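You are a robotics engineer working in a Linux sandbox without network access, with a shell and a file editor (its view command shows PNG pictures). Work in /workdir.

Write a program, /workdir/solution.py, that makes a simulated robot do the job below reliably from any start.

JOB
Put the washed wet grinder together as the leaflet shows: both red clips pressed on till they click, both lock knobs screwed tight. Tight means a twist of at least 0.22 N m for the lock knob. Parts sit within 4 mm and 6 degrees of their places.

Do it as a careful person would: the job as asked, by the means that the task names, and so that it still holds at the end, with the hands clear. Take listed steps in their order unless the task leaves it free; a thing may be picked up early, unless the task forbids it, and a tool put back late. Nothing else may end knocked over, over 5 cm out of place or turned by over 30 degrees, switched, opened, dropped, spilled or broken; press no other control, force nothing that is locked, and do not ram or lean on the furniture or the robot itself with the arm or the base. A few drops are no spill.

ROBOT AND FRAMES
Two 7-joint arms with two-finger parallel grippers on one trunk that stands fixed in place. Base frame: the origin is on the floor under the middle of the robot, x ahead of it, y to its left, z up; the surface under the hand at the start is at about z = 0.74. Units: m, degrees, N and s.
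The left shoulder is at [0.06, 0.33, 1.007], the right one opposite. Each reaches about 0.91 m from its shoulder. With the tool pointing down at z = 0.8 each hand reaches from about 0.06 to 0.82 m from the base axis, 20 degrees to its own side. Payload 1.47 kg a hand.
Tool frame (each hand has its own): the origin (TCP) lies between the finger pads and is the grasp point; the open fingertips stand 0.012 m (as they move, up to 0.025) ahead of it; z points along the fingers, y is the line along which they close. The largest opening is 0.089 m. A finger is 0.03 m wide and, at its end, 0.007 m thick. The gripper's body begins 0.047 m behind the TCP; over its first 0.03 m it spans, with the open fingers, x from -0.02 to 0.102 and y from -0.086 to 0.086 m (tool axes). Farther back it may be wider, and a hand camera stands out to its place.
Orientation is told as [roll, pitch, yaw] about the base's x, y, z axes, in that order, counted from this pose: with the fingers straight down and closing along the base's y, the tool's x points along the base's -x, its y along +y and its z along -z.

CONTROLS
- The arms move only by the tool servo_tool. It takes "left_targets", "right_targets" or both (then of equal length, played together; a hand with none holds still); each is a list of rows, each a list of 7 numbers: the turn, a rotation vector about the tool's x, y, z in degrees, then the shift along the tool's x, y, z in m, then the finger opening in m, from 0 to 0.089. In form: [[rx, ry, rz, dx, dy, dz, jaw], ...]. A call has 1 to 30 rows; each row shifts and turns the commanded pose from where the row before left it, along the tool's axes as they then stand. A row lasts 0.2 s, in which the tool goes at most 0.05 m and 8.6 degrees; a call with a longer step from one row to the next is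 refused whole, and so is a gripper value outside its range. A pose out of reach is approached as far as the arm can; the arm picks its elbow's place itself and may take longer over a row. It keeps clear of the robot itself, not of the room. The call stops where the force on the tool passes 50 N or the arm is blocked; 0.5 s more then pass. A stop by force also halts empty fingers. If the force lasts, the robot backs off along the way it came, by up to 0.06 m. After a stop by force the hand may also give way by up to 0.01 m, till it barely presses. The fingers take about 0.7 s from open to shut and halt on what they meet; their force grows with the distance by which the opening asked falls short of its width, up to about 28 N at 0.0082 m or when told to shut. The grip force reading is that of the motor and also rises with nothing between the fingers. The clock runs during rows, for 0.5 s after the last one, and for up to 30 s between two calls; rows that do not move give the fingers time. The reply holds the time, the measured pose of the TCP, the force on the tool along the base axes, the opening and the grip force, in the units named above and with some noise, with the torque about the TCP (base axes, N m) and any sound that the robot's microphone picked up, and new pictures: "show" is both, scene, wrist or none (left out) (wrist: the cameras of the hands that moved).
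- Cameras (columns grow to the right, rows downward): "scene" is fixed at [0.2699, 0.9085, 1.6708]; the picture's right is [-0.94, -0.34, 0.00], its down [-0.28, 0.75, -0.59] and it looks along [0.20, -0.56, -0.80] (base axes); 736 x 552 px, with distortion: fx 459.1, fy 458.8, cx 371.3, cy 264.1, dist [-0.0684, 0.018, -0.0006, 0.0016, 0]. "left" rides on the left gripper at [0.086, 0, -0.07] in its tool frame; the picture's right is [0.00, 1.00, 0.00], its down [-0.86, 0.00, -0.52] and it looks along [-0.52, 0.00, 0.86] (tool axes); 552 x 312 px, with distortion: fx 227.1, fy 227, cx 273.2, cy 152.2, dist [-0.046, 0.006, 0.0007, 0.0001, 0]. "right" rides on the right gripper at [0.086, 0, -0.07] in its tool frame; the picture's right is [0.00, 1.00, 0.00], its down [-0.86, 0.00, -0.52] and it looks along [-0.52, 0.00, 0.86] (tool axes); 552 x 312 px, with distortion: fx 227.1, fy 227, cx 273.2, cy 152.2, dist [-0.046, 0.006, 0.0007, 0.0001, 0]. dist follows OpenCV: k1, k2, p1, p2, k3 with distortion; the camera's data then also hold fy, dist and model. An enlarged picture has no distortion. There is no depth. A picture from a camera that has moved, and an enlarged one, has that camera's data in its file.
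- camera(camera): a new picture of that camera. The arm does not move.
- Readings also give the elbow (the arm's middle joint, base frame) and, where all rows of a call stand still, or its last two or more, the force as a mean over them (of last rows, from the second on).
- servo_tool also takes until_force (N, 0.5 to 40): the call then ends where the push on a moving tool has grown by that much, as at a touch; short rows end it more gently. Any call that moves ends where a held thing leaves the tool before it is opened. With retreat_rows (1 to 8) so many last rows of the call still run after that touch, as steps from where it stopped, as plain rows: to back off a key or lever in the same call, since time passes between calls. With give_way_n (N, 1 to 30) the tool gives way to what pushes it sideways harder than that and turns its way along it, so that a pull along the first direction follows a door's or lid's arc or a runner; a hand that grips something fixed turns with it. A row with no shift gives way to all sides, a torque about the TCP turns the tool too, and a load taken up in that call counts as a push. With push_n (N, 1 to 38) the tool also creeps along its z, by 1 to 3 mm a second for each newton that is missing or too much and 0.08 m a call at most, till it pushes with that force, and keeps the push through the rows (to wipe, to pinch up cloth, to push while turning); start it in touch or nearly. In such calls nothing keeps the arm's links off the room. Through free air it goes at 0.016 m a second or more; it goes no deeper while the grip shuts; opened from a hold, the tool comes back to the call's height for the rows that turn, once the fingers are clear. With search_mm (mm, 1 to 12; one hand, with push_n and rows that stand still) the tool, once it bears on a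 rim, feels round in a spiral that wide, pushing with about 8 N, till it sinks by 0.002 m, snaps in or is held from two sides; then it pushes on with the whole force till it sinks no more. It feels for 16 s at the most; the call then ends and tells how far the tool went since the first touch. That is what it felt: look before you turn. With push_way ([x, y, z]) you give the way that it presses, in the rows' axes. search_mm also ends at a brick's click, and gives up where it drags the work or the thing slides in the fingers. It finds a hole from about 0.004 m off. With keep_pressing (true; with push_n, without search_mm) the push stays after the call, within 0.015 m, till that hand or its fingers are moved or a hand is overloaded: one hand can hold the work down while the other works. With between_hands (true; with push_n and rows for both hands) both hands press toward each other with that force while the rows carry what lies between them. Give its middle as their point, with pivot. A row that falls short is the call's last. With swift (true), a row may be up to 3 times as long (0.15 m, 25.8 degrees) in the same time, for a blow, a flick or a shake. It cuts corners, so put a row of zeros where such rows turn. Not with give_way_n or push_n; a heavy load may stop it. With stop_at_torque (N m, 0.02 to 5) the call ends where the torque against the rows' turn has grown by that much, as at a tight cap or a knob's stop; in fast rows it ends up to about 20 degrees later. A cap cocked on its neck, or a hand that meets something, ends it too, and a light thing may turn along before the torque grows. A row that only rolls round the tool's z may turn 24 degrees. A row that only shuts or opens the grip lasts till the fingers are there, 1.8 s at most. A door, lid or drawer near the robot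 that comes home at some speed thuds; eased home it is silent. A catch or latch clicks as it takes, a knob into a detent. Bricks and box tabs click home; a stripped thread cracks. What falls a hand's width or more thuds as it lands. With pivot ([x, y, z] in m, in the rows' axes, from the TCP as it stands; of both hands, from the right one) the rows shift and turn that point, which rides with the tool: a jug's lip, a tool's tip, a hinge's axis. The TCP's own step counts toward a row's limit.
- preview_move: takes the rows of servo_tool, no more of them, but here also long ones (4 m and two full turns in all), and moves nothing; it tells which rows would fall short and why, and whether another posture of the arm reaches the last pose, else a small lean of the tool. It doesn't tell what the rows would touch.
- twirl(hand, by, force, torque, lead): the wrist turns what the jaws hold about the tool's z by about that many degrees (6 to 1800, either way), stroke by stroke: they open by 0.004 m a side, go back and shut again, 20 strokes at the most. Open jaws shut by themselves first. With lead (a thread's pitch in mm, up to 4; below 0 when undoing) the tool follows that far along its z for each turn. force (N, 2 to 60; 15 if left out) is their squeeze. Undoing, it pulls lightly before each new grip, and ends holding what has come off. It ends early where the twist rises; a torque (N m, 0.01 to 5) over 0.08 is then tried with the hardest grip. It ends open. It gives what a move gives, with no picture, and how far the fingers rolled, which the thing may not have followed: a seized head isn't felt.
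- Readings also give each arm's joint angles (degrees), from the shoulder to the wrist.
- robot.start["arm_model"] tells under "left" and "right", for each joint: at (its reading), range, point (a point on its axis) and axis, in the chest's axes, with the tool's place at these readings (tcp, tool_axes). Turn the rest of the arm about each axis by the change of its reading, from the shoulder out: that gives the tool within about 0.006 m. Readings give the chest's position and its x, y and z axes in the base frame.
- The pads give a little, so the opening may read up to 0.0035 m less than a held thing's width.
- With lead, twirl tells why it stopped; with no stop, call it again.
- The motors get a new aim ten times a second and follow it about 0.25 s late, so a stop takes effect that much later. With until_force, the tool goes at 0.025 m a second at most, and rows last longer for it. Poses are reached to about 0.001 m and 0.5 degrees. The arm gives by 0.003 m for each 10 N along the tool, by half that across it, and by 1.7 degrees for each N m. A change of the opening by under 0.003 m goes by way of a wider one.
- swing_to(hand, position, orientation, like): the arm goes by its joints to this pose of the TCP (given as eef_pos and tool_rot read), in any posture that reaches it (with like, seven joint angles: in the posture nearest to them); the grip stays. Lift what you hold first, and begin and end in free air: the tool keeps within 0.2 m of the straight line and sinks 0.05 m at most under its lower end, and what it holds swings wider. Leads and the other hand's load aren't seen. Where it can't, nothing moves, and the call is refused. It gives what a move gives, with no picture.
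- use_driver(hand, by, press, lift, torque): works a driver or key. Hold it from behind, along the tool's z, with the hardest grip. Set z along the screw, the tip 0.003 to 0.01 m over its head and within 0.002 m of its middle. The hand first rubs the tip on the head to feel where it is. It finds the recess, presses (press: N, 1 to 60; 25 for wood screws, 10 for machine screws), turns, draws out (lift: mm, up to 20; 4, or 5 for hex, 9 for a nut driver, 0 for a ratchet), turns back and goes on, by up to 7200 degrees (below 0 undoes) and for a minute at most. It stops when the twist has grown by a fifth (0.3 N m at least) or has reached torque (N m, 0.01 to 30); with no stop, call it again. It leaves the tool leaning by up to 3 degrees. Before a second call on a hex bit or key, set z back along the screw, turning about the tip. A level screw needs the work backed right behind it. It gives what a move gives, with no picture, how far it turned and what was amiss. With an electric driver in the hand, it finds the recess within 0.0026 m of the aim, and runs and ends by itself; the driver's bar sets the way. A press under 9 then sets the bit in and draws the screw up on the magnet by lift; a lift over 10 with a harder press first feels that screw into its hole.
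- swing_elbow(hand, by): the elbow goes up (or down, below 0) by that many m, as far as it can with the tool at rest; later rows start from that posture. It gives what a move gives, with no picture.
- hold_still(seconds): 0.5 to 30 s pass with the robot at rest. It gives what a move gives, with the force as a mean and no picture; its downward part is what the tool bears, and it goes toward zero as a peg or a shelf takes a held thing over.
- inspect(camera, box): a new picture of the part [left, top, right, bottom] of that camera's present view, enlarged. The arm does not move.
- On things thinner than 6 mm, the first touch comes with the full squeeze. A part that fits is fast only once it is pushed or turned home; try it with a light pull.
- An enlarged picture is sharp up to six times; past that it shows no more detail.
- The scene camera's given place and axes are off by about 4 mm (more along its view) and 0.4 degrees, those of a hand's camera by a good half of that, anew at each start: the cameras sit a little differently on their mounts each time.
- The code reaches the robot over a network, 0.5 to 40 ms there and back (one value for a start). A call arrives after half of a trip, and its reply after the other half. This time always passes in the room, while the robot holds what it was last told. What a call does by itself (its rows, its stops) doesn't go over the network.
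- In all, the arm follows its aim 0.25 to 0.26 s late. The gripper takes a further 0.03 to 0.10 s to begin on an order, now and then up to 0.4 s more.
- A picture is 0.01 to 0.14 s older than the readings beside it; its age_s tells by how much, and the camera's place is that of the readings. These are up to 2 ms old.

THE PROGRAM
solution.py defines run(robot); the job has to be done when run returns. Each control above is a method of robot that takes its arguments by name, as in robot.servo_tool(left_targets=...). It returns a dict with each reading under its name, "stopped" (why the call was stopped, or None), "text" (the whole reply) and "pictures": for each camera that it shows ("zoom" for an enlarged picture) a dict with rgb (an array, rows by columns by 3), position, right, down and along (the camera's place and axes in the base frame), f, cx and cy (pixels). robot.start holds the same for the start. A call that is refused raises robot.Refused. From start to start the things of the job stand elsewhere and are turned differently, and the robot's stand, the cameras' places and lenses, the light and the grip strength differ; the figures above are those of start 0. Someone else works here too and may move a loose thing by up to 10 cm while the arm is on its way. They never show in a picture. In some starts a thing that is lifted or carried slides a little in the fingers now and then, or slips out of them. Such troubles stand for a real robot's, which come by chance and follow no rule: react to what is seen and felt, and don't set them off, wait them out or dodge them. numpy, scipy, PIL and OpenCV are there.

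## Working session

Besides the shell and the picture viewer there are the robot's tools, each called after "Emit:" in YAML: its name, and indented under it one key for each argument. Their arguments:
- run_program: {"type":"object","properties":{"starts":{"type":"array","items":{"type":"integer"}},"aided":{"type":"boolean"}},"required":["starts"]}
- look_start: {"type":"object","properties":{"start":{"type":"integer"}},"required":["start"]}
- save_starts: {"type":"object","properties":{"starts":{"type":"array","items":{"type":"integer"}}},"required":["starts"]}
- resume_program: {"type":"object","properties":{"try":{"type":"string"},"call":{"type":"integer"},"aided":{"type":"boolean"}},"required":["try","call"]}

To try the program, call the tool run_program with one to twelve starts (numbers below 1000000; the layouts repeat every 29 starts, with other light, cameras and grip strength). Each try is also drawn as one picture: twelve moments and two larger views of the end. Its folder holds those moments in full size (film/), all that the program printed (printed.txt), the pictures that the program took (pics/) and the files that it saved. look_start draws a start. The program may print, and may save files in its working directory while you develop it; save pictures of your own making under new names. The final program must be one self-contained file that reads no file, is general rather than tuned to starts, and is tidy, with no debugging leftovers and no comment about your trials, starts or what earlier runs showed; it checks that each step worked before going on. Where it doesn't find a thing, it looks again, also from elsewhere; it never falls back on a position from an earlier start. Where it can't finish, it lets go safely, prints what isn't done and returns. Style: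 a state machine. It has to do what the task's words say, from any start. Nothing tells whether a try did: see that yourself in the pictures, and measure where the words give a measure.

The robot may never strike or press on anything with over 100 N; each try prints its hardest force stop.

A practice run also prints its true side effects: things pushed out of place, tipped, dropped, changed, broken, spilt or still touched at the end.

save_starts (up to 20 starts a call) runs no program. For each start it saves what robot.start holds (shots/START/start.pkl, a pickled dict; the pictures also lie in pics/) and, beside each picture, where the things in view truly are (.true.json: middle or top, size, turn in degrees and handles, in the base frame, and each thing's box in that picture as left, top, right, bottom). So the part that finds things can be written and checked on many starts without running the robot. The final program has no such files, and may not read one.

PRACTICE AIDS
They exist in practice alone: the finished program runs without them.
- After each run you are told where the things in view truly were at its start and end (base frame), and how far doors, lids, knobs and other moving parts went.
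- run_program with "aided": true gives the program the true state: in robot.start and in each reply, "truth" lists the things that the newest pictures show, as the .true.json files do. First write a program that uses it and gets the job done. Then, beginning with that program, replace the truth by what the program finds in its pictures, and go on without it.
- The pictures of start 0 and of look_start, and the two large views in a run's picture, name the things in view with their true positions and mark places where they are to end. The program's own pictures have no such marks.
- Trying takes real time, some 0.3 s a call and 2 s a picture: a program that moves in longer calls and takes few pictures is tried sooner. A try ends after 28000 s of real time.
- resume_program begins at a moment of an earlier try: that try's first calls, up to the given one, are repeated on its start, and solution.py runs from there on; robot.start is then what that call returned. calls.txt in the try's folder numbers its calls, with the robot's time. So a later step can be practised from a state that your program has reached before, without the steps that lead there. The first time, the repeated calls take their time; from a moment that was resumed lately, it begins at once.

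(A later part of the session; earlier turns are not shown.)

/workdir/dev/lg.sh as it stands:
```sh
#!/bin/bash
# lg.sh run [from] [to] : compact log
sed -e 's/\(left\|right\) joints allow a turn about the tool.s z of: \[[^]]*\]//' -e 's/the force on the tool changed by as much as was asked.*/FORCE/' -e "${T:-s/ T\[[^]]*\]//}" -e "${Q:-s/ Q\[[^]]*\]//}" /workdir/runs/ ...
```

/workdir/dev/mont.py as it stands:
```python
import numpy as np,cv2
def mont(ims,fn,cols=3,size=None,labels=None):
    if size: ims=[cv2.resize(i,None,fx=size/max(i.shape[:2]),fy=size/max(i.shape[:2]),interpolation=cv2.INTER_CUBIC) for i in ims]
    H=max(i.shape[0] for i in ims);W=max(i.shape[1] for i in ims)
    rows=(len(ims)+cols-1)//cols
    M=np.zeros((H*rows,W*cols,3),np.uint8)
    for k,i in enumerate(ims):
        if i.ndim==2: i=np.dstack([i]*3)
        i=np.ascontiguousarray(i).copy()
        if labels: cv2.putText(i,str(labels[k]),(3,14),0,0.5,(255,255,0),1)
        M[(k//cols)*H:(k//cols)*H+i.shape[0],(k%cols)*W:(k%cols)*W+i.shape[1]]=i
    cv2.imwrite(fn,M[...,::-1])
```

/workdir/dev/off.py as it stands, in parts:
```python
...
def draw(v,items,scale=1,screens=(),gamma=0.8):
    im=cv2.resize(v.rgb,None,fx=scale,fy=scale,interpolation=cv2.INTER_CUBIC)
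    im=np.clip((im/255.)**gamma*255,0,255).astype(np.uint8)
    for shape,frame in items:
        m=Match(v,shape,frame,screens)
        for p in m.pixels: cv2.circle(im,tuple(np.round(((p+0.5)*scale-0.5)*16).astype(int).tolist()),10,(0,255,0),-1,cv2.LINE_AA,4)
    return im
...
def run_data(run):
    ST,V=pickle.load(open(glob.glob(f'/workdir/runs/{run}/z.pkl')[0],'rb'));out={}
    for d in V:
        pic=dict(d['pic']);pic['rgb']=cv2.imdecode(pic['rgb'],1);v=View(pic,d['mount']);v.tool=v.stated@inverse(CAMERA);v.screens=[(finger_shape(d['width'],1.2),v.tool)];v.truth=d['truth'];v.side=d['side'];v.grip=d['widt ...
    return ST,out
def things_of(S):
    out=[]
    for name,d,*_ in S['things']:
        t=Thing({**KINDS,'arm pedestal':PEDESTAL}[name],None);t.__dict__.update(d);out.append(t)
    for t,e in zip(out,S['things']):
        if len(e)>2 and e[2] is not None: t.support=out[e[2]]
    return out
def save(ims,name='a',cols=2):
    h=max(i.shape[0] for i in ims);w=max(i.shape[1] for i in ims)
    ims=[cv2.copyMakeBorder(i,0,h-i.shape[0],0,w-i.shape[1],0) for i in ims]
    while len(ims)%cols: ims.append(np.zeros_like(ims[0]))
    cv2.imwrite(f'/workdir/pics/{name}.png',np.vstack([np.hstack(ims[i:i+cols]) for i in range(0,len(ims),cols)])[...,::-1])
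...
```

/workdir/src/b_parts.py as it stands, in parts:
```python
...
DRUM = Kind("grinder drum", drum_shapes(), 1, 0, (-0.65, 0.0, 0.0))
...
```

```bash
cd /workdir; for r in 31 35 36 38 39 40; do echo "#### $r"; grep -n "SETBACK" runs/025_start$r/log.txt | head -3 | cut -c1-150; done; echo; grep -n -E "PLAN|tell_rest|== search" runs/025_start34/log.txt | cut -c1-200
```

```text
#### 31
131:!! SETBACK stopped in row 7 (left hand): the force on the tool changed by as much as was asked; the commanded pose now lies on the row's line, as 
666:!! SETBACK there is no way to carry the green wiper
#### 35
617:!! SETBACK the red clip doesn't go on
#### 36
221:!! SETBACK the fingers missed the white bush
#### 38
230:!! SETBACK there is no way to the white bush
940:!! SETBACK the lock knob met nothing at its place
990:!! SETBACK the lock knob met nothing at its place
#### 39
638:!! SETBACK the red clip doesn't go on
801:!! SETBACK the green wiper met nothing at its place
#### 40
370:!! SETBACK stopped in row 13 (left hand): the held thing left the tool; the commanded pose is now the measured one

116: PLAN 6s black coupler right cost 3.2 pitch 0  from [307.3 306.0 0.0] h76.8 l0.0 to [499.2 178.8 84.9] h90.0 l0.0
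161: PLAN 4s grinder drum left cost 0.5 pitch 0  from [350.7 495.3 0.0] h135.2 l0.0 to [499.2 178.8 86.9] h135.0 l0.0
171:== search #14 n154 real 1208 cpu 117
195: PLAN 3s grinder drum left cost 0.5 pitch 0  from [351.1 496.3 -0.0] h134.9 l0.0 to [499.2 178.8 86.9] h135.0 l0.0
204:== search #17 n167 real 1259 cpu 125
251: PLAN 3s grinder drum left cost 0.5 pitch 0  from [350.8 495.3 -0.0] h131.5 l0.0 to [499.2 178.8 86.9] h135.0 l0.0
260:== search #20 n203 real 1479 cpu 176
287: PLAN 4s grinder drum left cost 0.5 pitch 0  from [350.9 496.0 0.0] h133.2 l0.0 to [499.2 178.8 86.9] h135.0 l0.0
296:== search #23 n219 real 1538 cpu 186
323: PLAN 4s grinder drum left cost 0.5 pitch 0  from [351.4 495.8 -0.0] h123.3 l0.0 to [499.2 178.8 86.9] h135.0 l0.0
334:== search #26 n237 real 1605 cpu 197
359: PLAN 4s grinder drum left cost 0.5 pitch 0  from [351.0 496.3 -0.0] h134.9 l0.0 to [499.2 178.8 86.9] h135.0 l0.0
368:== search #29 n251 real 1669 cpu 207
397: PLAN 4s grinder drum left cost 0.5 pitch 0  from [351.0 495.4 -0.0] h128.1 l0.0 to [499.2 178.8 86.9] h135.0 l0.0
406:== search #32 n269 real 1756 cpu 229
433: PLAN 4s grinder drum left cost 0.5 pitch 0  from [350.9 496.4 -0.0] h130.3 l0.0 to [499.2 178.8 86.9] h135.0 l0.0
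442:== search #35 n285 real 1828 cpu 245
468: PLAN 4s grinder drum left cost 0.5 pitch 0  from [351.5 495.8 -0.0] h124.0 l0.0 to [499.2 178.8 86.9] h135.0 l0.0
477:== search #38 n300 real 1902 cpu 255
504: PLAN 6s grinder drum left cost 0.5 pitch 0  from [351.3 496.5 -0.0] h134.9 l0.0 to [499.2 178.8 86.9] h135.0 l0.0
513:== search #41 n316 real 1983 cpu 268
556: PLAN 3s grinder drum left cost 0.5 pitch 0  from [350.7 495.3 -0.0] h132.1 l0.0 to [499.2 178.8 86.9] h135.0 l0.0
566:== search #44 n349 real 2144 cpu 311
593: PLAN 3s grinder drum left cost 0.5 pitch 0  from [350.8 496.3 -0.0] h133.5 l0.0 to [499.2 178.8 86.9] h135.0 l0.0
602:== search #47 n365 real 2193 cpu 319
639: PLAN 4s grinder drum left cost 0.5 pitch 0  from [351.5 495.2 -0.0] h133.8 l0.0 to [499.2 178.8 86.9] h135.0 l0.0
648:== search #50 n391 real 2288 cpu 341
672: PLAN 4s grinder drum left cost 0.5 pitch 0  from [351.1 496.3 -0.0] h134.9 l0.0 to [499.2 178.8 86.9] h135.0 l0.0
681:== search #53 n404 real 2330 cpu 348
711: PLAN 3s grinder drum left cost 0.5 pitch 0  from [350.5 495.6 -0.0] h134.6 l0.0 to [499.2 178.8 86.9] h135.0 l0.0
720:== search #56 n423 real 2406 cpu 367
747: PLAN 3s grinder drum left cost 0.5 pitch 0  from [350.6 496.3 -0.0] h130.6 l0.0 to [499.2 178.8 86.9] h135.0 l0.0
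756:== search #59 n439 real 2467 cpu 382
783: PLAN 3s grinder drum left cost 0.5 pitch 0  from [351.2 495.9 -0.0] h124.1 l0.0 to [499.2 178.8 86.9] h135.0 l0.0
792:== search #62 n455 real 2519 cpu 392
817: PLAN 3s grinder drum left cost 0.5 pitch 0  from [351.2 496.1 -0.0] h134.9 l0.0 to [499.2 178.8 86.9] h135.0 l0.0
826:== search #65 n469 real 2559 cpu 400
855: PLAN 4s grinder drum left cost 0.6 pitch 0  from [350.9 495.4 -0.0] h121.0 l0.0 to [499.2 178.8 86.9] h135.0 l0.0
905: PLAN 9s white bush left cost 5.1 pitch 0  from [296.6 243.6 -0.0] h-3.4 l0.0 to [499.2 178.9 113.9] h0.0 l0.0
951: PLAN 1s roller cradle left cost 0.2 pitch 0  from [337.4 -168.9 0.0] h93.3 l0.0 to [500.2 178.4 119.6] h90.0 l0.1
995: PLAN 1s roller stone right cost 4.3 pitch 0  from [457.2 -121.1 -0.0] h89.8 l0.0 to [500.1 129.1 113.6] h-90.0 l0.1
1043: PLAN 3s roller stone right cost 6.8 pitch 12 RELAY from [712.2 -6.7 -0.0] h158.2 l0.0 to [416.3 -151.7 0.0] h135.0 l0.0
1072: PLAN 0s roller stone left cost 2.4 pitch 0  from [417.7 -150.7 0.0] h134.6 l0.0 to [500.7 228.3 115.2] h90.1 l0.1
1119: PLAN 3s red clip left cost 4.7 pitch 24  from [334.2 -21.3 -0.0] h67.2 l0.0 to [499.9 258.0 173.2] h90.5 l0.1
1168: PLAN 6s red clip right cost 6.5 pitch 0 RELAY from [334.9 100.7 -0.0] h107.0 l0.0 to [416.3 -126.7 0.0] h180.0 l0.0
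1202: PLAN 1s red clip left cost 2.9 pitch 12  from [416.5 -127.2 0.0] h178.6 l0.0 to [500.6 99.9 173.3] h89.9 l0.1
1276: tell_rest 16.5s green wiper views 6 0.38 [189.2 895.1 -0.0] h90.2 l0.0 z[-0.0 -0.0 1.0] up[0.0 -0.0 1.0] 
1277:== search #157 n811 real 3663 cpu 489
1312: tell_rest 21.0s green wiper views 6 0.73 [436.3 700.8 -0.0] h-84.4 l0.0 z[-0.0 0.0 1.0] up[0.0 0.0 1.0] 
1314: PLAN 1s green wiper left cost 1.6 pitch 0  from [436.3 700.8 -0.0] h-84.4 l0.0 to [560.8 177.6 127.3] h-90.3 l0.3
1358: PLAN 0s green wiper left cost 2.5 pitch 0  from [461.9 763.1 -0.0] h-10.0 l0.0 to [440.1 177.9 127.2] h90.4 l0.1
1402: PLAN 1s drum lid left cost 0.3 pitch 0  from [591.8 503.9 0.0] h-0.1 l0.0 to [500.2 178.2 189.5] h0.0 l0.1
1446: PLAN 0s lock arm right cost 1.6 pitch 0  from [724.1 -130.8 0.0] h-129.9 l0.0 to [499.2 178.9 221.9] h-90.0 l0.0
1492: PLAN 2s lock knob right cost 2.1 pitch 0  from [402.7 -309.7 0.0] h0.1 l0.0 to [466.2 6.9 235.0] h0.0 l0.0
1552: PLAN 1s lock knob right cost 2.1 pitch 0  from [421.3 -426.7 0.0] h-5.8 l0.0 to [532.2 6.9 235.0] h0.0 l0.0
```

```bash
cd /workdir; W=200 dev/lg.sh 025_start34 161 206 | grep -v "^    "; echo ...; W=200 dev/lg.sh 025_start34 855 870;  echo ...; W=200 dev/lg.sh 025_start34 1236 1300 | grep -v servo | grep -v swing
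```

```text
 PLAN 4s grinder drum left cost 0.5 pitch 0  from [350.7 495.3 0.0] h135.2 l0.0 to [499.2 178.8 86.9] h135.0 l0.0
== approach #13 n146 real 1189 cpu 116
  147 t281 servo r n17  p[331.4 -380.7 403.3] F[-0.5 -0.6 0.3] w64.0 g0 
  148 t283 servo l n1  p[329.1 550.2 360.3] F[0.2 0.7 0.4] w23.7 g0 
  149 t286 servo l n8  p[422.3 426.2 205.4] F[-0.6 0.5 0.5] w23.7 g0 
  150 t288 servo l n1  p[422.2 426.5 205.7] F[-0.8 0.6 -0.7] w23.7 g0 
 sight_closely 0.3s grinder drum 0.48 q0.80 m4.7 s0.90 [351.1 495.8 -0.0] h132.3 l0.0 
  152 t293 servo l n12 {'until_force': 7} p[421.8 424.3 146.6] F[-0.3 0.4 0.3] w23.7 g0 
  153 t294 servo l n1  p[421.8 424.3 146.6] F[0.0 0.3 0.0] w23.7 g0 
 sight_closely 0.2s grinder drum 0.29 q0.75 m5.0 s0.58 [351.0 496.5 -0.0] h135.5 l0.0 
== search #14 n154 real 1208 cpu 117
  155 t299 servo l n7  p[318.9 476.7 275.2] F[0.4 0.3 -0.5] w23.7 g0 
  156 t300 servo l n1  p[319.0 476.7 275.1] F[-0.1 0.5 -0.2] w23.7 g0 
  157 t302 servo l n1  p[319.0 476.7 275.2] F[-1.0 0.3 0.4] w88.5 g0 
 sight_closely 0.2s green wiper 0.74 q0.77 m1.8 s1.00 [436.4 700.4 -0.0] h-85.0 l0.0 
 sight_closely 0.1s grinder drum 0.67 q0.84 m3.2 s1.00 [351.1 496.3 -0.0] h-0.1 l0.0 
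 scan 3.2s []

== choose #15 n160 real 1232 cpu 121
 PLAN 3s grinder drum left cost 0.5 pitch 0  from [351.1 496.3 -0.0] h134.9 l0.0 to [499.2 178.8 86.9] h135.0 l0.0
== approach #16 n160 real 1239 cpu 124
  161 t326 servo l n1  p[318.9 476.8 274.9] F[-0.7 0.0 0.3] w24.1 g0 
  162 t329 servo l n6  p[422.0 424.7 205.9] F[-0.5 -0.1 -0.1] w24.1 g0 
  163 t330 servo l n1  p[421.6 424.8 205.7] F[0.2 0.4 0.6] w24.1 g0 
 sight_closely 0.2s grinder drum 0.48 q0.79 m4.6 s0.87 [351.3 495.9 -0.0] h131.4 l0.0 
  165 t336 servo l n12 {'until_force': 7} p[421.6 424.6 146.8] F[1.3 0.3 0.1] w24.1 g0 
  166 t337 servo l n1  p[421.7 424.7 147.1] F[-0.5 0.0 0.9] w24.1 g0 
 sight_closely 0.3s grinder drum 0.27 q0.74 m5.1 s0.59 [351.1 496.6 -0.0] h137.2 l0.0 
== search #17 n167 real 1259 cpu 125
  168 t344 servo l n22  p[294.8 401.1 256.9] F[0.3 0.4 -0.1] w24.1 g0 
  169 t346 servo l n1  p[294.9 401.0 256.6] F[0.0 0.2 0.1] w24.1 g0 
...
 PLAN 4s grinder drum left cost 0.6 pitch 0  from [350.9 495.4 -0.0] h121.0 l0.0 to [499.2 178.8 86.9] h135.0 l0.0
== approach #67 n480 real 2615 cpu 420
  481 t1341 servo l n1  p[295.9 400.6 255.5] F[-0.3 -0.3 -0.6] w23.8 g0 
  482 t1347 servo l n20  p[402.4 408.6 206.2] F[0.1 0.1 0.5] w23.8 g0 
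  483 t1348 servo l n1  p[402.5 408.9 206.2] F[0.3 -0.7 0.5] w23.8 g0 
 sight_closely 0.2s grinder drum 0.34 q0.78 m6.0 s0.88 [351.0 495.8 -0.0] h115.8 l0.0 
  485 t1353 servo l n12 {'until_force': 7} p[403.5 408.8 145.7] F[-0.8 0.5 0.1] w23.8 g0 
  486 t1355 servo l n1  p[403.5 408.9 146.0] F[0.9 0.3 0.1] w23.8 g0 
 sight_closely 0.3s grinder drum 0.31 q0.76 m5.0 s0.59 [351.2 496.4 -0.0] h122.2 l0.0 
== take #68 n487 real 2635 cpu 421
  488 t1360 servo l n13 {'until_force': 7} p[403.9 410.7 98.4] F[0.6 -0.6 0.3] w23.8 g0 
  489 t1362 servo l n1  p[403.3 411.2 98.6] F[-1.8 2.3 -0.2] w5.9 g27 
  490 t1364 servo l n1  p[403.3 411.2 98.6] F[-1.5 0.1 -0.6] w5.9 g28 
 measure_grip 0.1s [351.9 495.1 -0.1] h122.0 l0.0 
== lift #69 n491 real 2646 cpu 421
  492 t1372 servo l n27  p[313.3 552.7 213.1] F[-0.3 -0.3 -12.7] w5.3 g27 
...
 shortfall -4.0
== settle #151 n777 real 3557 cpu 471
== click #152 n777 real 3557 cpu 471
 shortfall -4.0
== release #153 n777 real 3557 cpu 471
 left at [500.6 98.0 169.2] h89.7 l0.5 off [-0.8 -0.3 -4.0][-0.2 -0.0 -0.1]
== verify #154 n780 real 3566 cpu 471
 measure_fitted 0.2s [0.66] [500.7 98.0 172.2] h89.2 l4.8 
== choose #155 n782 real 3571 cpu 471
== examine #156 n782 real 3571 cpu 471
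 tell_rest 16.5s green wiper views 6 0.38 [189.2 895.1 -0.0] h90.2 l0.0 z[-0.0 -0.0 1.0] up[0.0 -0.0 1.0] 
== search #157 n811 real 3663 cpu 489
 sight_closely 0.2s green wiper 0.71 q0.71 m1.3 s1.00 [461.9 763.1 -0.0] h-10.0 l0.0 
 sight_closely 0.2s green wiper 0.67 q0.67 m1.3 s1.00 [435.7 701.5 -0.0] h-84.5 l0.0 
 scan 4.8s []

    leaflet 1.00 [751.0 266.6 -0.0] h-89.3 l0.0 
    grinder base 1.00 [499.2 178.8 -0.1] h-90.0 l0.0 
    drum lid 0.88 [591.8 503.9 0.0] h-0.1 l0.0 
    lock knob 0.54 [402.7 -309.7 0.0] h0.1 l0.0 
    green wiper 0.71 [461.9 763.1 -0.0] h-10.0 l0.0 
    lock arm 0.80 [724.1 -130.8 0.0] h-129.9 l0.0 
    lock knob 0.59 [421.3 -426.7 0.0] h-5.8 l0.0 
    green wiper 0.67 [435.7 701.5 -0.0] h-84.5 l0.0  missing []
== choose #158 n817 real 3695 cpu 494
== examine #159 n817 real 3695 cpu 494
```

```bash
cd /workdir; export OMP_NUM_THREADS=1 OPENBLAS_NUM_THREADS=1
cat > /tmp/v.py <<'E'
exec(open('/workdir/dev/off.py').read())
ST,V=run_data('025_start34');L=ST['list']
ims=[]
for i in (13,16):
    n0,n1=L[i]['n'],L[i+1]['n'];d=[t for t in things_of(L[i]) if t.kind is DRUM][0]
    for k in sorted(V):
        if n0<k<=n1: ims.append(draw(V[k],[(DRUM.look,d.frame)]));print(i,L[i]['state'],k)
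save(ims)
E
python3 /tmp/v.py
```

```text
13 approach 151
13 approach 154
16 approach 164
16 approach 167
```

View /workdir/pics/a.png

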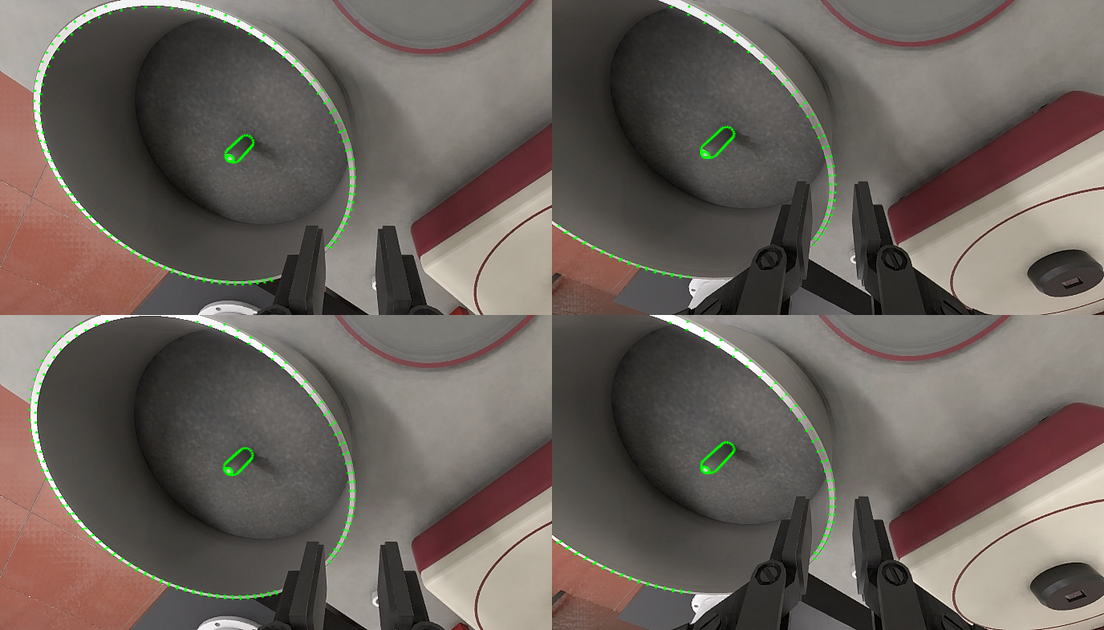

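```bash
cd /workdir; echo "### 31 take"; T="s/xxx//" W=200 dev/lg.sh 025_start31 112 136; echo "### 31 wiper";  Q="s/xxx//" W=200 dev/lg.sh 025_start31 645 700; echo "### 36 bush"; W=200 dev/lg.sh 025_start36 200 245 | grep -v "^    "; echo "### 38 bush"; Q="s/xxx//" W=200 dev/lg.sh 025_start38 214 234
```

```text
### 31 take
    lock knob 0.59 [480.0 -340.4 0.0] h-0.8 l0.0 
    lock knob 0.68 [398.2 -354.9 0.0] h-0.7 l0.0 
    roller stone 0.49 [487.4 -234.5 0.0] h83.4 l0.0 
    roller stone 0.42 [477.3 -83.3 0.0] h87.7 l0.0  missing []
== choose #2 n112 real 1078 cpu 106
 PLAN 6s black coupler left cost 3.5 pitch 0  from [311.1 289.5 -0.0] h12.3 l0.0 to [500.9 179.8 84.9] h90.0 l0.0
== approach #3 n112 real 1090 cpu 112
  113 t194 servo r n14  p[382.5 -346.2 386.0] F[-0.1 -0.3 0.9] T[3.0 1.0 0.0] w88.8 g0 
  114 t196 swing r n0 {'by': 0.15} p[382.4 -346.2 385.6] F[-0.7 -0.5 -0.6] T[-1.0 2.0 2.0] w88.8 g0 right hand out of reach, approached as far as the arm can: row 1
  115 t198 servo r n4  p[329.8 -379.3 399.8] F[0.3 -1.1 0.8] T[-2.0 1.0 3.0] w88.8 g0 
  116 t200 servo l n1  p[330.8 549.0 359.7] F[0.5 -0.2 0.5] T[-2.0 0.0 3.0] w74.2 g0 
  117 t206 servo l n19  p[310.5 289.8 110.2] F[-0.9 0.5 0.3] T[3.0 0.0 0.0] w74.2 g0 
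  118 t208 servo l n1  p[310.7 289.9 110.4] F[-0.5 -0.7 -0.6] T[-1.0 0.0 1.0] w74.2 g0 
 sight_closely 0.1s black coupler 0.75 q0.75 m0.8 s1.00 [310.7 289.8 -0.0] h11.8 l0.0 
  120 t213 servo l n13 {'until_force': 7} p[310.4 290.5 49.8] F[0.0 -0.8 0.5] T[0.0 2.0 3.0] w74.2 g0 
  121 t214 servo l n1  p[310.5 290.4 50.0] F[0.6 0.3 0.4] T[0.0 2.0 1.0] w74.2 g0 
 sight_closely 0.1s black coupler 0.80 q0.80 m1.2 s1.00 [310.8 289.7 -0.0] h11.6 l0.0 
== take #4 n122 real 1124 cpu 112
  123 t219 servo l n7 {'until_force': 7} p[310.8 288.5 32.6] F[-0.8 0.0 2.5] T[-9.0 -3.0 -4.0] w74.2 g0 stopped in row 7 (left hand): FORCE
!! SETBACK stopped in row 7 (left hand): FORCE
== recover #5 n123 real 1127 cpu 113
  124 t221 servo l n3  p[310.4 288.4 32.8] F[1.4 0.4 2.9] T[-10.0 -7.0 3.0] w74.0 g0 
  125 t222 servo l n1  p[310.4 288.3 32.8] F[1.2 0.4 3.1] T[-11.0 -9.0 8.0] w74.0 g0 
  126 t224 servo l n5 {'until_force': 10} p[310.5 289.1 54.7] F[0.0 -0.5 -0.4] T[2.0 0.0 -2.0] w74.0 g0 
  127 t226 servo l n4  p[310.3 287.8 85.5] F[-0.1 0.0 -0.6] T[3.0 3.0 0.0] w74.0 g0 
### 31 wiper
== verify #109 n516 real 2415 cpu 199
  517 t1180 servo l n1  p[557.8 179.4 236.3] F[-0.2 0.0 0.4] w25.3 g0 Q[9.0 7.5 8.4 106.9 -1.5 63.5 18.4] 
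 measure_fitted 0.2s [0.69] [561.8 180.2 126.6] h-89.5 l1.4 
== choose #110 n518 real 2419 cpu 199
 PLAN 0s green wiper left cost 3.5 pitch 0  from [656.4 652.3 0.0] h-63.7 l0.0 to [442.0 179.3 127.0] h90.3 l0.1
== approach #111 n518 real 2419 cpu 199
  519 t1183 servo l n1  p[557.8 179.8 236.5] F[-0.2 0.4 0.6] w25.3 g0 Q[9.0 7.5 8.4 106.9 -1.5 63.5 18.4] 
  520 t1187 servo l n13  p[652.4 650.7 142.3] F[-0.8 0.0 0.8] w25.3 g0 Q[-24.2 46.6 -7.3 63.2 5.7 70.6 -5.0] 
  521 t1189 servo l n1  p[652.2 650.7 142.5] F[0.7 0.1 0.1] w35.3 g0 Q[-24.1 46.5 -7.4 63.4 5.6 70.5 -5.0] 
 sight_closely 0.3s green wiper 0.65 q0.65 m0.5 s1.00 [656.2 651.4 0.0] h-63.1 l0.0 
  523 t1194 servo l n13 {'until_force': 7} p[654.0 651.3 81.9] F[0.4 0.3 -0.8] w35.3 g0 Q[-24.1 50.3 -7.1 66.8 6.1 63.3 -4.8] 
  524 t1196 servo l n1  p[653.9 651.2 82.1] F[0.1 -0.4 0.0] w35.3 g0 Q[-24.1 50.3 -7.1 66.8 6.1 63.3 -4.8] 
 sight_closely 0.2s green wiper 0.65 q0.65 m0.1 s1.00 [656.5 651.4 0.0] h-63.1 l0.0 
== take #112 n525 real 2435 cpu 200
  526 t1200 servo l n10 {'until_force': 7} p[654.6 650.3 46.3] F[-1.0 0.4 0.6] w35.3 g0 Q[-24.0 52.9 -7.0 68.2 6.4 59.3 -4.4] 
  527 t1202 servo l n1  p[654.5 650.3 46.3] F[0.1 0.0 0.6] w18.4 g28 Q[-24.0 52.9 -7.0 68.3 6.4 59.2 -4.4] 
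  528 t1204 servo l n1  p[654.5 650.3 46.3] F[-0.9 -1.3 0.8] w18.4 g28 Q[-24.0 52.9 -7.0 68.3 6.4 59.2 -4.4] 
 measure_grip 0.1s [656.2 650.8 0.0] h-60.7 l0.0 
== lift #113 n529 real 2444 cpu 200
  530 t1207 servo l n4  p[654.6 650.5 71.5] F[-0.6 -0.6 -0.5] w18.4 g28 Q[-23.9 51.0 -7.1 67.3 6.2 62.0 -4.3] 
== carry #114 n530 real 2447 cpu 200
!! SETBACK there is no way to carry the green wiper
== recover #115 n530 real 2447 cpu 200
  531 t1209 servo l n3  p[654.2 650.3 71.1] F[0.3 0.3 -0.8] w18.1 g28 Q[-23.9 51.0 -7.1 67.5 6.2 61.9 -4.3] 
  532 t1212 servo l n7 {'until_force': 15} p[652.9 650.0 100.9] F[-0.3 -0.4 0.1] w18.1 g28 Q[-23.9 48.7 -7.3 66.4 6.0 65.3 -4.2] 
== carry #116 n532 real 2452 cpu 200
  533 t1213 servo l n1  p[653.8 650.4 113.9] F[-0.7 -0.9 -0.8] w18.1 g27 Q[-24.0 48.3 -7.4 65.0 5.9 67.2 -4.1] 
== set_down #117 n533 real 2455 cpu 200
  534 t1216 servo l n10 {'until_force': 6} p[653.6 651.3 69.1] F[0.8 -1.0 0.8] w18.1 g28 Q[-24.0 50.7 -7.1 68.3 6.2 61.0 -4.4] 
  535 t1220 servo l n11 {'until_force': 6} p[654.4 651.5 46.3] F[-0.8 -0.9 0.1] w18.1 g28 Q[-24.0 52.7 -7.0 68.6 6.4 58.7 -4.4] stopped in row 11 (left hand): FORCE
== release #118 n535 real 2462 cpu 200
  536 t1222 servo l n1  p[654.5 651.5 46.3] F[0.7 1.2 0.1] w25.3 g0 Q[-24.0 52.7 -7.0 68.6 6.4 58.7 -4.4] 
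  537 t1225 servo l n7 {'until_force': 10} p[654.1 651.4 80.3] F[-0.3 -1.1 0.4] w25.3 g0 Q[-23.9 50.0 -7.2 67.7 6.1 62.3 -4.3] 
  538 t1227 servo l n4  p[654.3 650.3 110.4] F[-0.2 0.9 0.4] w25.3 g0 Q[-23.9 48.0 -7.3 66.0 5.9 65.9 -4.0] 
 left at [656.7 652.1 -0.1] h-60.7 l0.3 off [-0.9 1.0 -0.1][0.2 -0.0 0.0]
== check_spot #119 n538 real 2468 cpu 200
 sight_closely 0.3s green wiper 0.67 q0.67 m0.3 s1.00 [656.5 652.3 0.0] h-61.7 l0.0 
== choose #120 n539 real 2470 cpu 200
 PLAN 0s green wiper left cost 6.5 pitch 0  from [656.5 652.3 0.0] h-61.7 l0.0 to [442.0 179.3 127.0] h90.3 l0.1
== approach #121 n539 real 2471 cpu 200
  540 t1230 servo l n1  p[654.6 650.1 109.9] F[-0.1 -0.3 -1.1] w25.3 g0 Q[-23.9 48.1 -7.3 66.0 5.9 65.9 -4.0] 
  541 t1232 servo l n1  p[653.8 650.2 141.0] F[0.4 -0.9 0.7] w25.3 g0 Q[-24.0 47.0 -7.6 62.6 5.9 70.8 -3.0] 
  542 t1233 servo l n1  p[653.7 650.2 140.6] F[-0.3 -0.9 -0.3] w35.2 g0 Q[-24.0 47.1 -7.6 62.5 5.9 70.9 -3.0] 
 sight_closely 0.3s green wiper 0.66 q0.66 m0.4 s1.00 [656.4 652.2 0.0] h-61.7 l0.0 
  544 t1239 servo l n13 {'until_force': 7} p[653.2 650.3 81.1] F[-0.4 0.9 -0.1] w35.2 g0 Q[-23.9 50.2 -7.3 67.2 6.3 63.2 -3.3] 
  545 t1240 servo l n1  p[653.2 650.4 81.5] F[0.1 0.1 0.0] w35.2 g0 Q[-23.9 50.1 -7.3 67.2 6.3 63.2 -3.3] 
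 sight_closely 0.2s green wiper 0.66 q0.66 m0.0 s1.00 [656.7 652.2 0.0] h-61.7 l0.0 
== take #122 n546 real 2485 cpu 201
  547 t1245 servo l n9 {'until_force': 7} p[653.6 651.0 44.6] F[-0.3 -0.2 -0.4] w35.2 g0 Q[-24.0 53.2 -7.0 67.9 6.5 59.4 -3.5] 
  548 t1247 servo l n1  p[653.7 651.1 44.9] F[0.3 -0.4 -0.4] w18.1 g28 Q[-24.0 53.1 -7.0 67.9 6.5 59.4 -3.5] 
  549 t1248 servo l n1  p[653.7 651.1 45.0] F[-0.4 -0.8 0.1] w18.1 g28 Q[-24.0 53.1 -7.0 67.9 6.5 59.4 -3.5] 
 measure_grip 0.1s [656.6 652.3 0.0] h-61.0 l0.1 
== lift #123 n550 real 2494 cpu 201
  551 t1252 servo l n4  p[654.7 651.3 70.4] F[-0.7 0.4 -0.8] w18.1 g28 Q[-24.0 51.3 -7.2 66.9 6.3 62.3 -3.3] 
== carry #124 n551 real 2497 cpu 201
  552 t1260 servo l n30  p[461.4 187.3 324.6] F[-0.5 0.8 -1.3] w18.1 g28 Q[-6.1 -11.4 23.0 111.9 4.8 78.8 -156.6] 
### 36 bush
  176 t358 servo l n10 {'until_force': 10} p[519.6 209.7 231.5] F[1.1 0.6 -0.4] w14.0 g0 
  177 t361 servo l n4  p[518.2 210.3 261.9] F[0.0 0.1 0.2] w14.0 g0 
 left at [449.4 281.3 86.9] h134.9 l0.4 off [0.2 0.0 -0.3][0.1 0.2 0.0]
== verify #22 n177 real 1268 cpu 107
  178 t362 servo l n1  p[518.2 210.3 261.8] F[0.1 0.1 0.5] w14.0 g0 
 measure_fitted 0.2s [0.74] [449.7 281.0 86.9] h134.8 l0.4 
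== choose #23 n179 real 1273 cpu 107
 PLAN 12s white bush left cost 8.1 pitch 24  from [497.0 431.8 -0.0] h-3.5 l0.0 to [449.9 280.6 114.4] h-0.0 l0.0
== approach #24 n179 real 1298 cpu 119
  180 t390 servo l n1  p[518.6 210.1 261.8] F[-1.2 0.2 0.1] w14.0 g0 
  181 t393 servo l n5  p[519.6 209.9 340.1] F[0.8 1.0 0.4] w14.0 g0 
  182 t396 swing l n0 {'position': [0.5048960228620831, 0.21285376419757557, 1.1201053654721431], 'like': [14.62621105451613, -2.6599647595979174, -0.000628378885056472, 94.77674596940514, 0.001173808
  183 t400 servo l n11  p[495.3 442.0 112.4] F[-0.5 -0.2 0.2] w14.0 g0 
  184 t402 servo l n1  p[495.4 442.0 112.8] F[-1.0 0.2 0.1] w40.4 g0 
 sight_closely 0.2s white bush 0.84 q0.84 m1.1 s1.00 [497.4 432.5 -0.0] h-3.7 l0.0 
  186 t407 servo l n12 {'until_force': 7} p[497.6 442.2 52.4] F[0.3 0.3 0.1] w40.4 g0 
  187 t409 servo l n1  p[497.6 442.2 52.7] F[-0.2 -0.3 0.3] w40.4 g0 
 sight_closely 0.2s white bush 0.76 q0.76 m0.2 s1.00 [497.3 432.2 0.0] h-5.6 l0.0 
== take #25 n188 real 1329 cpu 120
  189 t414 servo l n6 {'until_force': 7} p[497.6 442.2 31.8] F[1.4 0.5 -0.1] w40.4 g0 
  190 t416 servo l n1  p[497.5 442.0 31.7] F[-0.2 0.4 -0.2] w0.4 g23 
!! SETBACK the fingers missed the white bush
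== recover #26 n190 real 1334 cpu 120
  191 t418 servo l n3  p[497.5 441.9 31.7] F[0.0 1.2 -0.1] w0.4 g23 
  192 t421 servo l n1  p[497.5 442.0 31.7] F[-0.8 -1.2 0.2] w30.1 g0 
  193 t423 servo l n4 {'until_force': 10} p[497.1 442.9 50.8] F[0.3 -0.1 0.4] w30.1 g0 
  194 t425 servo l n4  p[496.6 441.7 80.8] F[-0.4 -0.5 -0.3] w30.1 g0 
== search #27 n194 real 1344 cpu 120
  195 t431 servo l n15  p[461.3 424.3 276.4] F[0.2 -0.4 -0.5] w30.1 g0 
  196 t433 servo l n1  p[461.5 424.4 276.4] F[0.0 0.8 -0.6] w30.1 g0 
  197 t435 servo l n1  p[461.5 424.4 276.4] F[0.1 -0.3 -0.7] w88.9 g0 
 sight_closely 0.2s drum lid 0.83 q0.83 m0.4 s1.00 [573.4 610.4 0.0] h0.4 l0.0 
 sight_closely 0.3s green wiper 0.78 q0.78 m0.9 s1.00 [406.1 725.9 -0.0] h56.2 l0.0 
 sight_closely 0.2s white bush 0.01 q0.01 m0.7 s1.00 [501.5 432.2 0.0] h-3.5 l0.0 
 sight_closely 0.1s white bush 0.95 q0.95 m1.0 s1.00 [502.5 462.1 -0.0] h2.0 l0.0 
 scan 2.3s []

### 38 bush
 left at [450.1 231.6 87.2] h134.9 l0.4 off [-0.2 -0.7 0.2][-0.2 -0.1 0.0]
== verify #22 n191 real 1326 cpu 111
  192 t411 servo l n1  p[519.7 160.6 260.0] F[0.4 -0.1 0.4] w13.9 g0 Q[-83.3 -24.9 91.7 106.4 25.5 74.9 45.6] 
 measure_fitted 0.1s [0.75] [450.1 230.7 86.6] h134.6 l0.4 
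== choose #23 n193 real 1330 cpu 111
 PLAN 9s white bush right cost 5.9 pitch 12  from [219.5 252.7 -0.0] h1.9 l0.0 to [450.0 231.0 114.1] h0.0 l0.0
== approach #24 n193 real 1365 cpu 121
  194 t443 servo l n5  p[519.7 160.5 340.1] F[0.4 -1.0 -0.2] w13.9 g0 Q[-84.4 -22.7 89.4 94.1 22.3 86.8 47.8] 
  195 t446 swing l n0 {'position': [0.3300889069038174, 0.5489609339677002, 1.1000706359529642], 'like': [-38.19479654078216, -24.777444548881956, -0.7780896813617706, 119.08935560284495, -0.385091397
  196 t448 servo l n1  p[328.7 550.6 360.3] F[0.8 0.4 0.5] w13.9 g0 Q[-36.6 -25.0 -2.0 119.1 -0.9 85.9 -38.5] 
  197 t450 servo r n1  p[330.3 -379.5 400.4] F[0.0 -1.3 -0.3] w40.2 g0 Q[0.6 -37.3 -6.8 120.9 -4.0 96.1 -5.3] 
  198 t456 servo r n17  p[251.9 223.1 274.9] F[0.1 -0.9 -0.3] w40.2 g0 Q[43.1 22.9 40.3 86.1 -26.7 75.3 85.9] 
  199 t457 servo r n7  p[219.2 248.5 260.6] F[-0.8 0.7 0.6] w40.2 g0 Q[49.1 27.3 39.6 82.5 -29.9 76.4 90.7] right hand out of reach, approached as far as the arm can: row 2 (row 2: the arm would meet 
  200 t460 servo r n1  p[218.8 248.4 260.2] F[0.2 -1.1 0.1] w40.2 g0 Q[49.0 27.2 39.7 82.7 -29.8 76.2 90.7] 
  201 t462 swing r n0 {'position': [0.1822513137203021, 0.1130751116967551, 1.11839775499325], 'like': [74.62248757997838, -2.6484890060138833, 0.0014209922983887016, 94.76506282144793, 0.005463468380
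  202 t465 servo r n9  p[212.2 239.5 271.9] F[0.5 -0.3 0.8] w40.2 g0 Q[69.3 20.9 12.2 84.0 -15.6 74.2 84.6] right hand out of reach, approached as far as the arm can: row 5 (row 5: the arm would meet 
!! SETBACK there is no way to the white bush
== recover #25 n202 real 1403 cpu 122
  203 t467 servo r n3  p[212.2 239.3 271.9] F[-0.3 -0.4 0.5] w40.2 g0 Q[69.3 20.9 12.2 84.1 -15.6 74.2 84.6] 
  204 t468 servo r n1  p[212.2 239.3 271.9] F[0.4 -0.4 0.0] w40.2 g0 Q[69.3 20.9 12.2 84.1 -15.6 74.2 84.6] 
  205 t470 servo r n4 {'until_force': 10} p[213.5 239.5 291.8] F[0.8 0.7 0.7] w40.2 g0 Q[69.4 21.0 12.3 80.7 -15.4 77.4 83.8] 
```

```bash
cd /workdir; grep -h -o "(row [0-9]*: the arm would meet[^)]*)" runs/02[345]_*/log.txt | sed 's/row [0-9]*//' | sort | uniq -c; echo "### 35 clip"; W=190 dev/lg.sh 025_start35 478 545 | grep -v "^=="
```

```text
      8 (: the arm would meet the other arm; short by 0.004 m and 0.0 degrees)
      7 (: the arm would meet the other arm; short by 0.005 m and 0.0 degrees)
      1 (: the arm would meet the other arm; short by 0.013 m and 0.0 degrees)
      4 (: the arm would meet the other arm; short by 0.014 m and 0.0 degrees)
      6 (: the arm would meet the other arm; short by 0.015 m and 0.0 degrees)
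      1 (: the arm would meet the other arm; short by 0.017 m and 0.0 degrees)
      1 (: the arm would meet the other arm; short by 0.025 m and 0.0 degrees)
      1 (: the arm would meet the other arm; short by 0.035 m and 2.0 degrees)
### 35 clip
  386 t945 servo l n1  p[549.9 157.0 278.1] F[0.0 -0.6 0.4] w26.9 g25 
  389 t950 servo l n9 {'until_force': 7} p[550.3 156.9 234.4] F[0.2 0.7 0.3] w26.9 g25 
  390 t952 servo l n1  p[550.4 156.9 234.3] F[0.1 -0.3 -0.2] w26.9 g25 
 measure_slide 0.1s [0.65 0.7  0.7 ] slide [0.3 -0.2 -0.2][-0.1 -0.2 0.0] at [548.6 152.3 203.3] h-90.1 l0.4 
  392 t954 servo l n1  p[550.6 156.7 233.9] F[-1.1 0.6 -1.0] w26.9 g25 
 measure_support 0.6s [0.63 0.71 0.69 0.74] [548.0 232.2 120.1] h89.9 l0.3 
  395 t959 servo l n2 {'until_force': 7} p[551.3 156.1 226.0] F[0.2 0.2 0.8] w26.9 g25 
  396 t960 servo l n1 {'until_force': 7} p[550.5 157.4 220.6] F[0.4 -0.3 0.6] w26.9 g24 
  397 t962 servo l n1 {'until_force': 7} p[550.4 157.3 216.5] F[0.0 -0.6 -0.2] w26.9 g25 
  398 t965 servo l n11 {'until_force': 6} p[550.0 155.7 207.4] F[-0.5 0.0 2.3] w26.9 g25 stopped in row 9 (left hand): FORCE
  399 t966 servo l n1  p[550.1 156.2 207.4] F[0.1 -1.0 2.3] w26.9 g25 
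 shortfall 4.1
  400 t970 servo l n9 {'until_force': 9} p[551.3 155.1 204.3] F[-1.5 -1.6 10.8] w26.9 g25 
 shortfall 1.0
  401 t972 servo l n4 {'until_force': 15} p[548.7 157.6 218.1] F[0.1 0.2 0.0] w26.9 g25 
  402 t974 servo l n4  p[549.5 157.1 280.4] F[0.6 0.6 0.6] w26.9 g25 
  403 t976 servo l n1  p[549.5 157.2 280.1] F[0.6 0.7 -0.6] w26.9 g25 
 measure_slide 0.1s [0.68 0.7  0.7 ] slide [-0.0 -0.0 0.0][-0.0 0.0 0.0] at [547.3 152.7 249.5] h-90.2 l0.5 
  405 t978 servo l n1  p[549.4 156.9 280.1] F[0.4 0.0 -0.1] w26.9 g24 
  408 t984 servo l n10 {'until_force': 7} p[549.2 156.1 234.1] F[0.2 0.4 0.0] w26.9 g25 
  409 t985 servo l n1  p[549.2 156.1 234.4] F[-0.6 0.1 0.2] w26.9 g26 
 measure_slide 0.2s [0.68 0.69 0.69] slide [-0.0 -0.0 0.0][-0.0 0.0 0.0] at [547.0 152.0 204.1] h-90.2 l0.6 
  411 t989 servo l n1  p[549.1 156.1 234.7] F[0.0 0.2 -0.7] w26.9 g25 
 measure_support 1.0s [0.64 0.76 0.67 0.74] [548.5 232.9 120.2] h89.0 l0.4 
  414 t998 servo l n2 {'until_force': 7} p[549.9 156.5 226.3] F[-0.2 0.2 -0.2] w26.9 g24 
  415 t999 servo l n2 {'until_force': 7} p[550.6 157.4 221.8] F[0.4 0.0 -0.1] w26.9 g25 
  416 t1001 servo l n2 {'until_force': 7} p[550.4 157.4 216.8] F[0.2 0.4 -0.4] w26.9 g25 
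  417 t1004 servo l n11 {'until_force': 6} p[550.4 155.3 207.6] F[0.4 0.3 2.1] w26.9 g25 stopped in row 9 (left hand): FORCE
  418 t1006 servo l n1  p[549.8 155.1 207.5] F[0.4 -0.2 2.0] w26.9 g25 
 shortfall 4.2
  419 t1009 servo l n9 {'until_force': 9} p[549.1 154.5 205.1] F[1.4 -0.8 10.0] w26.9 g25 
 shortfall 1.8
  420 t1011 servo l n4 {'until_force': 15} p[549.0 155.6 219.0] F[0.8 -0.3 0.5] w26.9 g25 
  421 t1013 servo l n4  p[549.5 160.0 278.8] F[-0.4 -0.6 -0.3] w26.9 g25 
  422 t1015 servo l n1  p[549.5 159.6 278.7] F[0.5 0.0 0.3] w26.9 g24 
 measure_slide 0.2s [0.68 0.69 0.69] slide [-0.0 -0.0 0.0][-0.0 0.0 -0.0] at [547.6 155.7 247.7] h-90.7 l0.7 
  424 t1018 servo l n1  p[549.8 159.8 278.3] F[-0.5 0.4 -0.5] w26.9 g25 
  427 t1023 servo l n9 {'until_force': 7} p[549.1 157.3 234.5] F[-0.3 -0.3 -0.3] w26.9 g25 
  428 t1025 servo l n1  p[549.2 157.3 234.7] F[0.1 0.2 -0.3] w26.9 g25 
 measure_slide 0.2s [0.69 0.7  0.7 ] slide [-0.0 -0.0 0.0][0.0 -0.0 -0.0] at [547.1 153.2 204.5] h-90.7 l0.8 
  430 t1028 servo l n1  p[549.3 157.3 235.1] F[0.6 0.0 0.4] w26.9 g25 
 measure_support 0.7s [0.65 0.75 0.69 0.75] [548.8 233.2 120.2] h88.4 l0.2 
  433 t1037 servo l n2 {'until_force': 7} p[548.4 158.0 226.0] F[0.2 -0.1 0.1] w26.9 g25 
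  434 t1038 servo l n1 {'until_force': 7} p[549.0 159.6 221.8] F[-1.0 -0.5 0.9] w26.9 g25 
  435 t1040 servo l n2 {'until_force': 7} p[548.7 158.5 216.9] F[0.1 1.1 1.9] w26.9 g25 
  436 t1043 servo l n11 {'until_force': 6} p[549.7 158.3 207.4] F[0.1 -1.2 2.5] w26.9 g25 stopped in row 9 (left hand): FORCE
  437 t1045 servo l n1  p[549.8 158.2 207.4] F[0.4 -0.4 3.5] w26.9 g25 
 shortfall 3.9
  438 t1048 servo l n9 {'until_force': 9} p[550.6 157.0 205.1] F[-0.3 -1.3 8.9] w26.9 g25 
 shortfall 1.6
  439 t1050 servo l n4 {'until_force': 15} p[549.2 157.4 217.1] F[0.8 0.9 -0.2] w26.9 g24 
```

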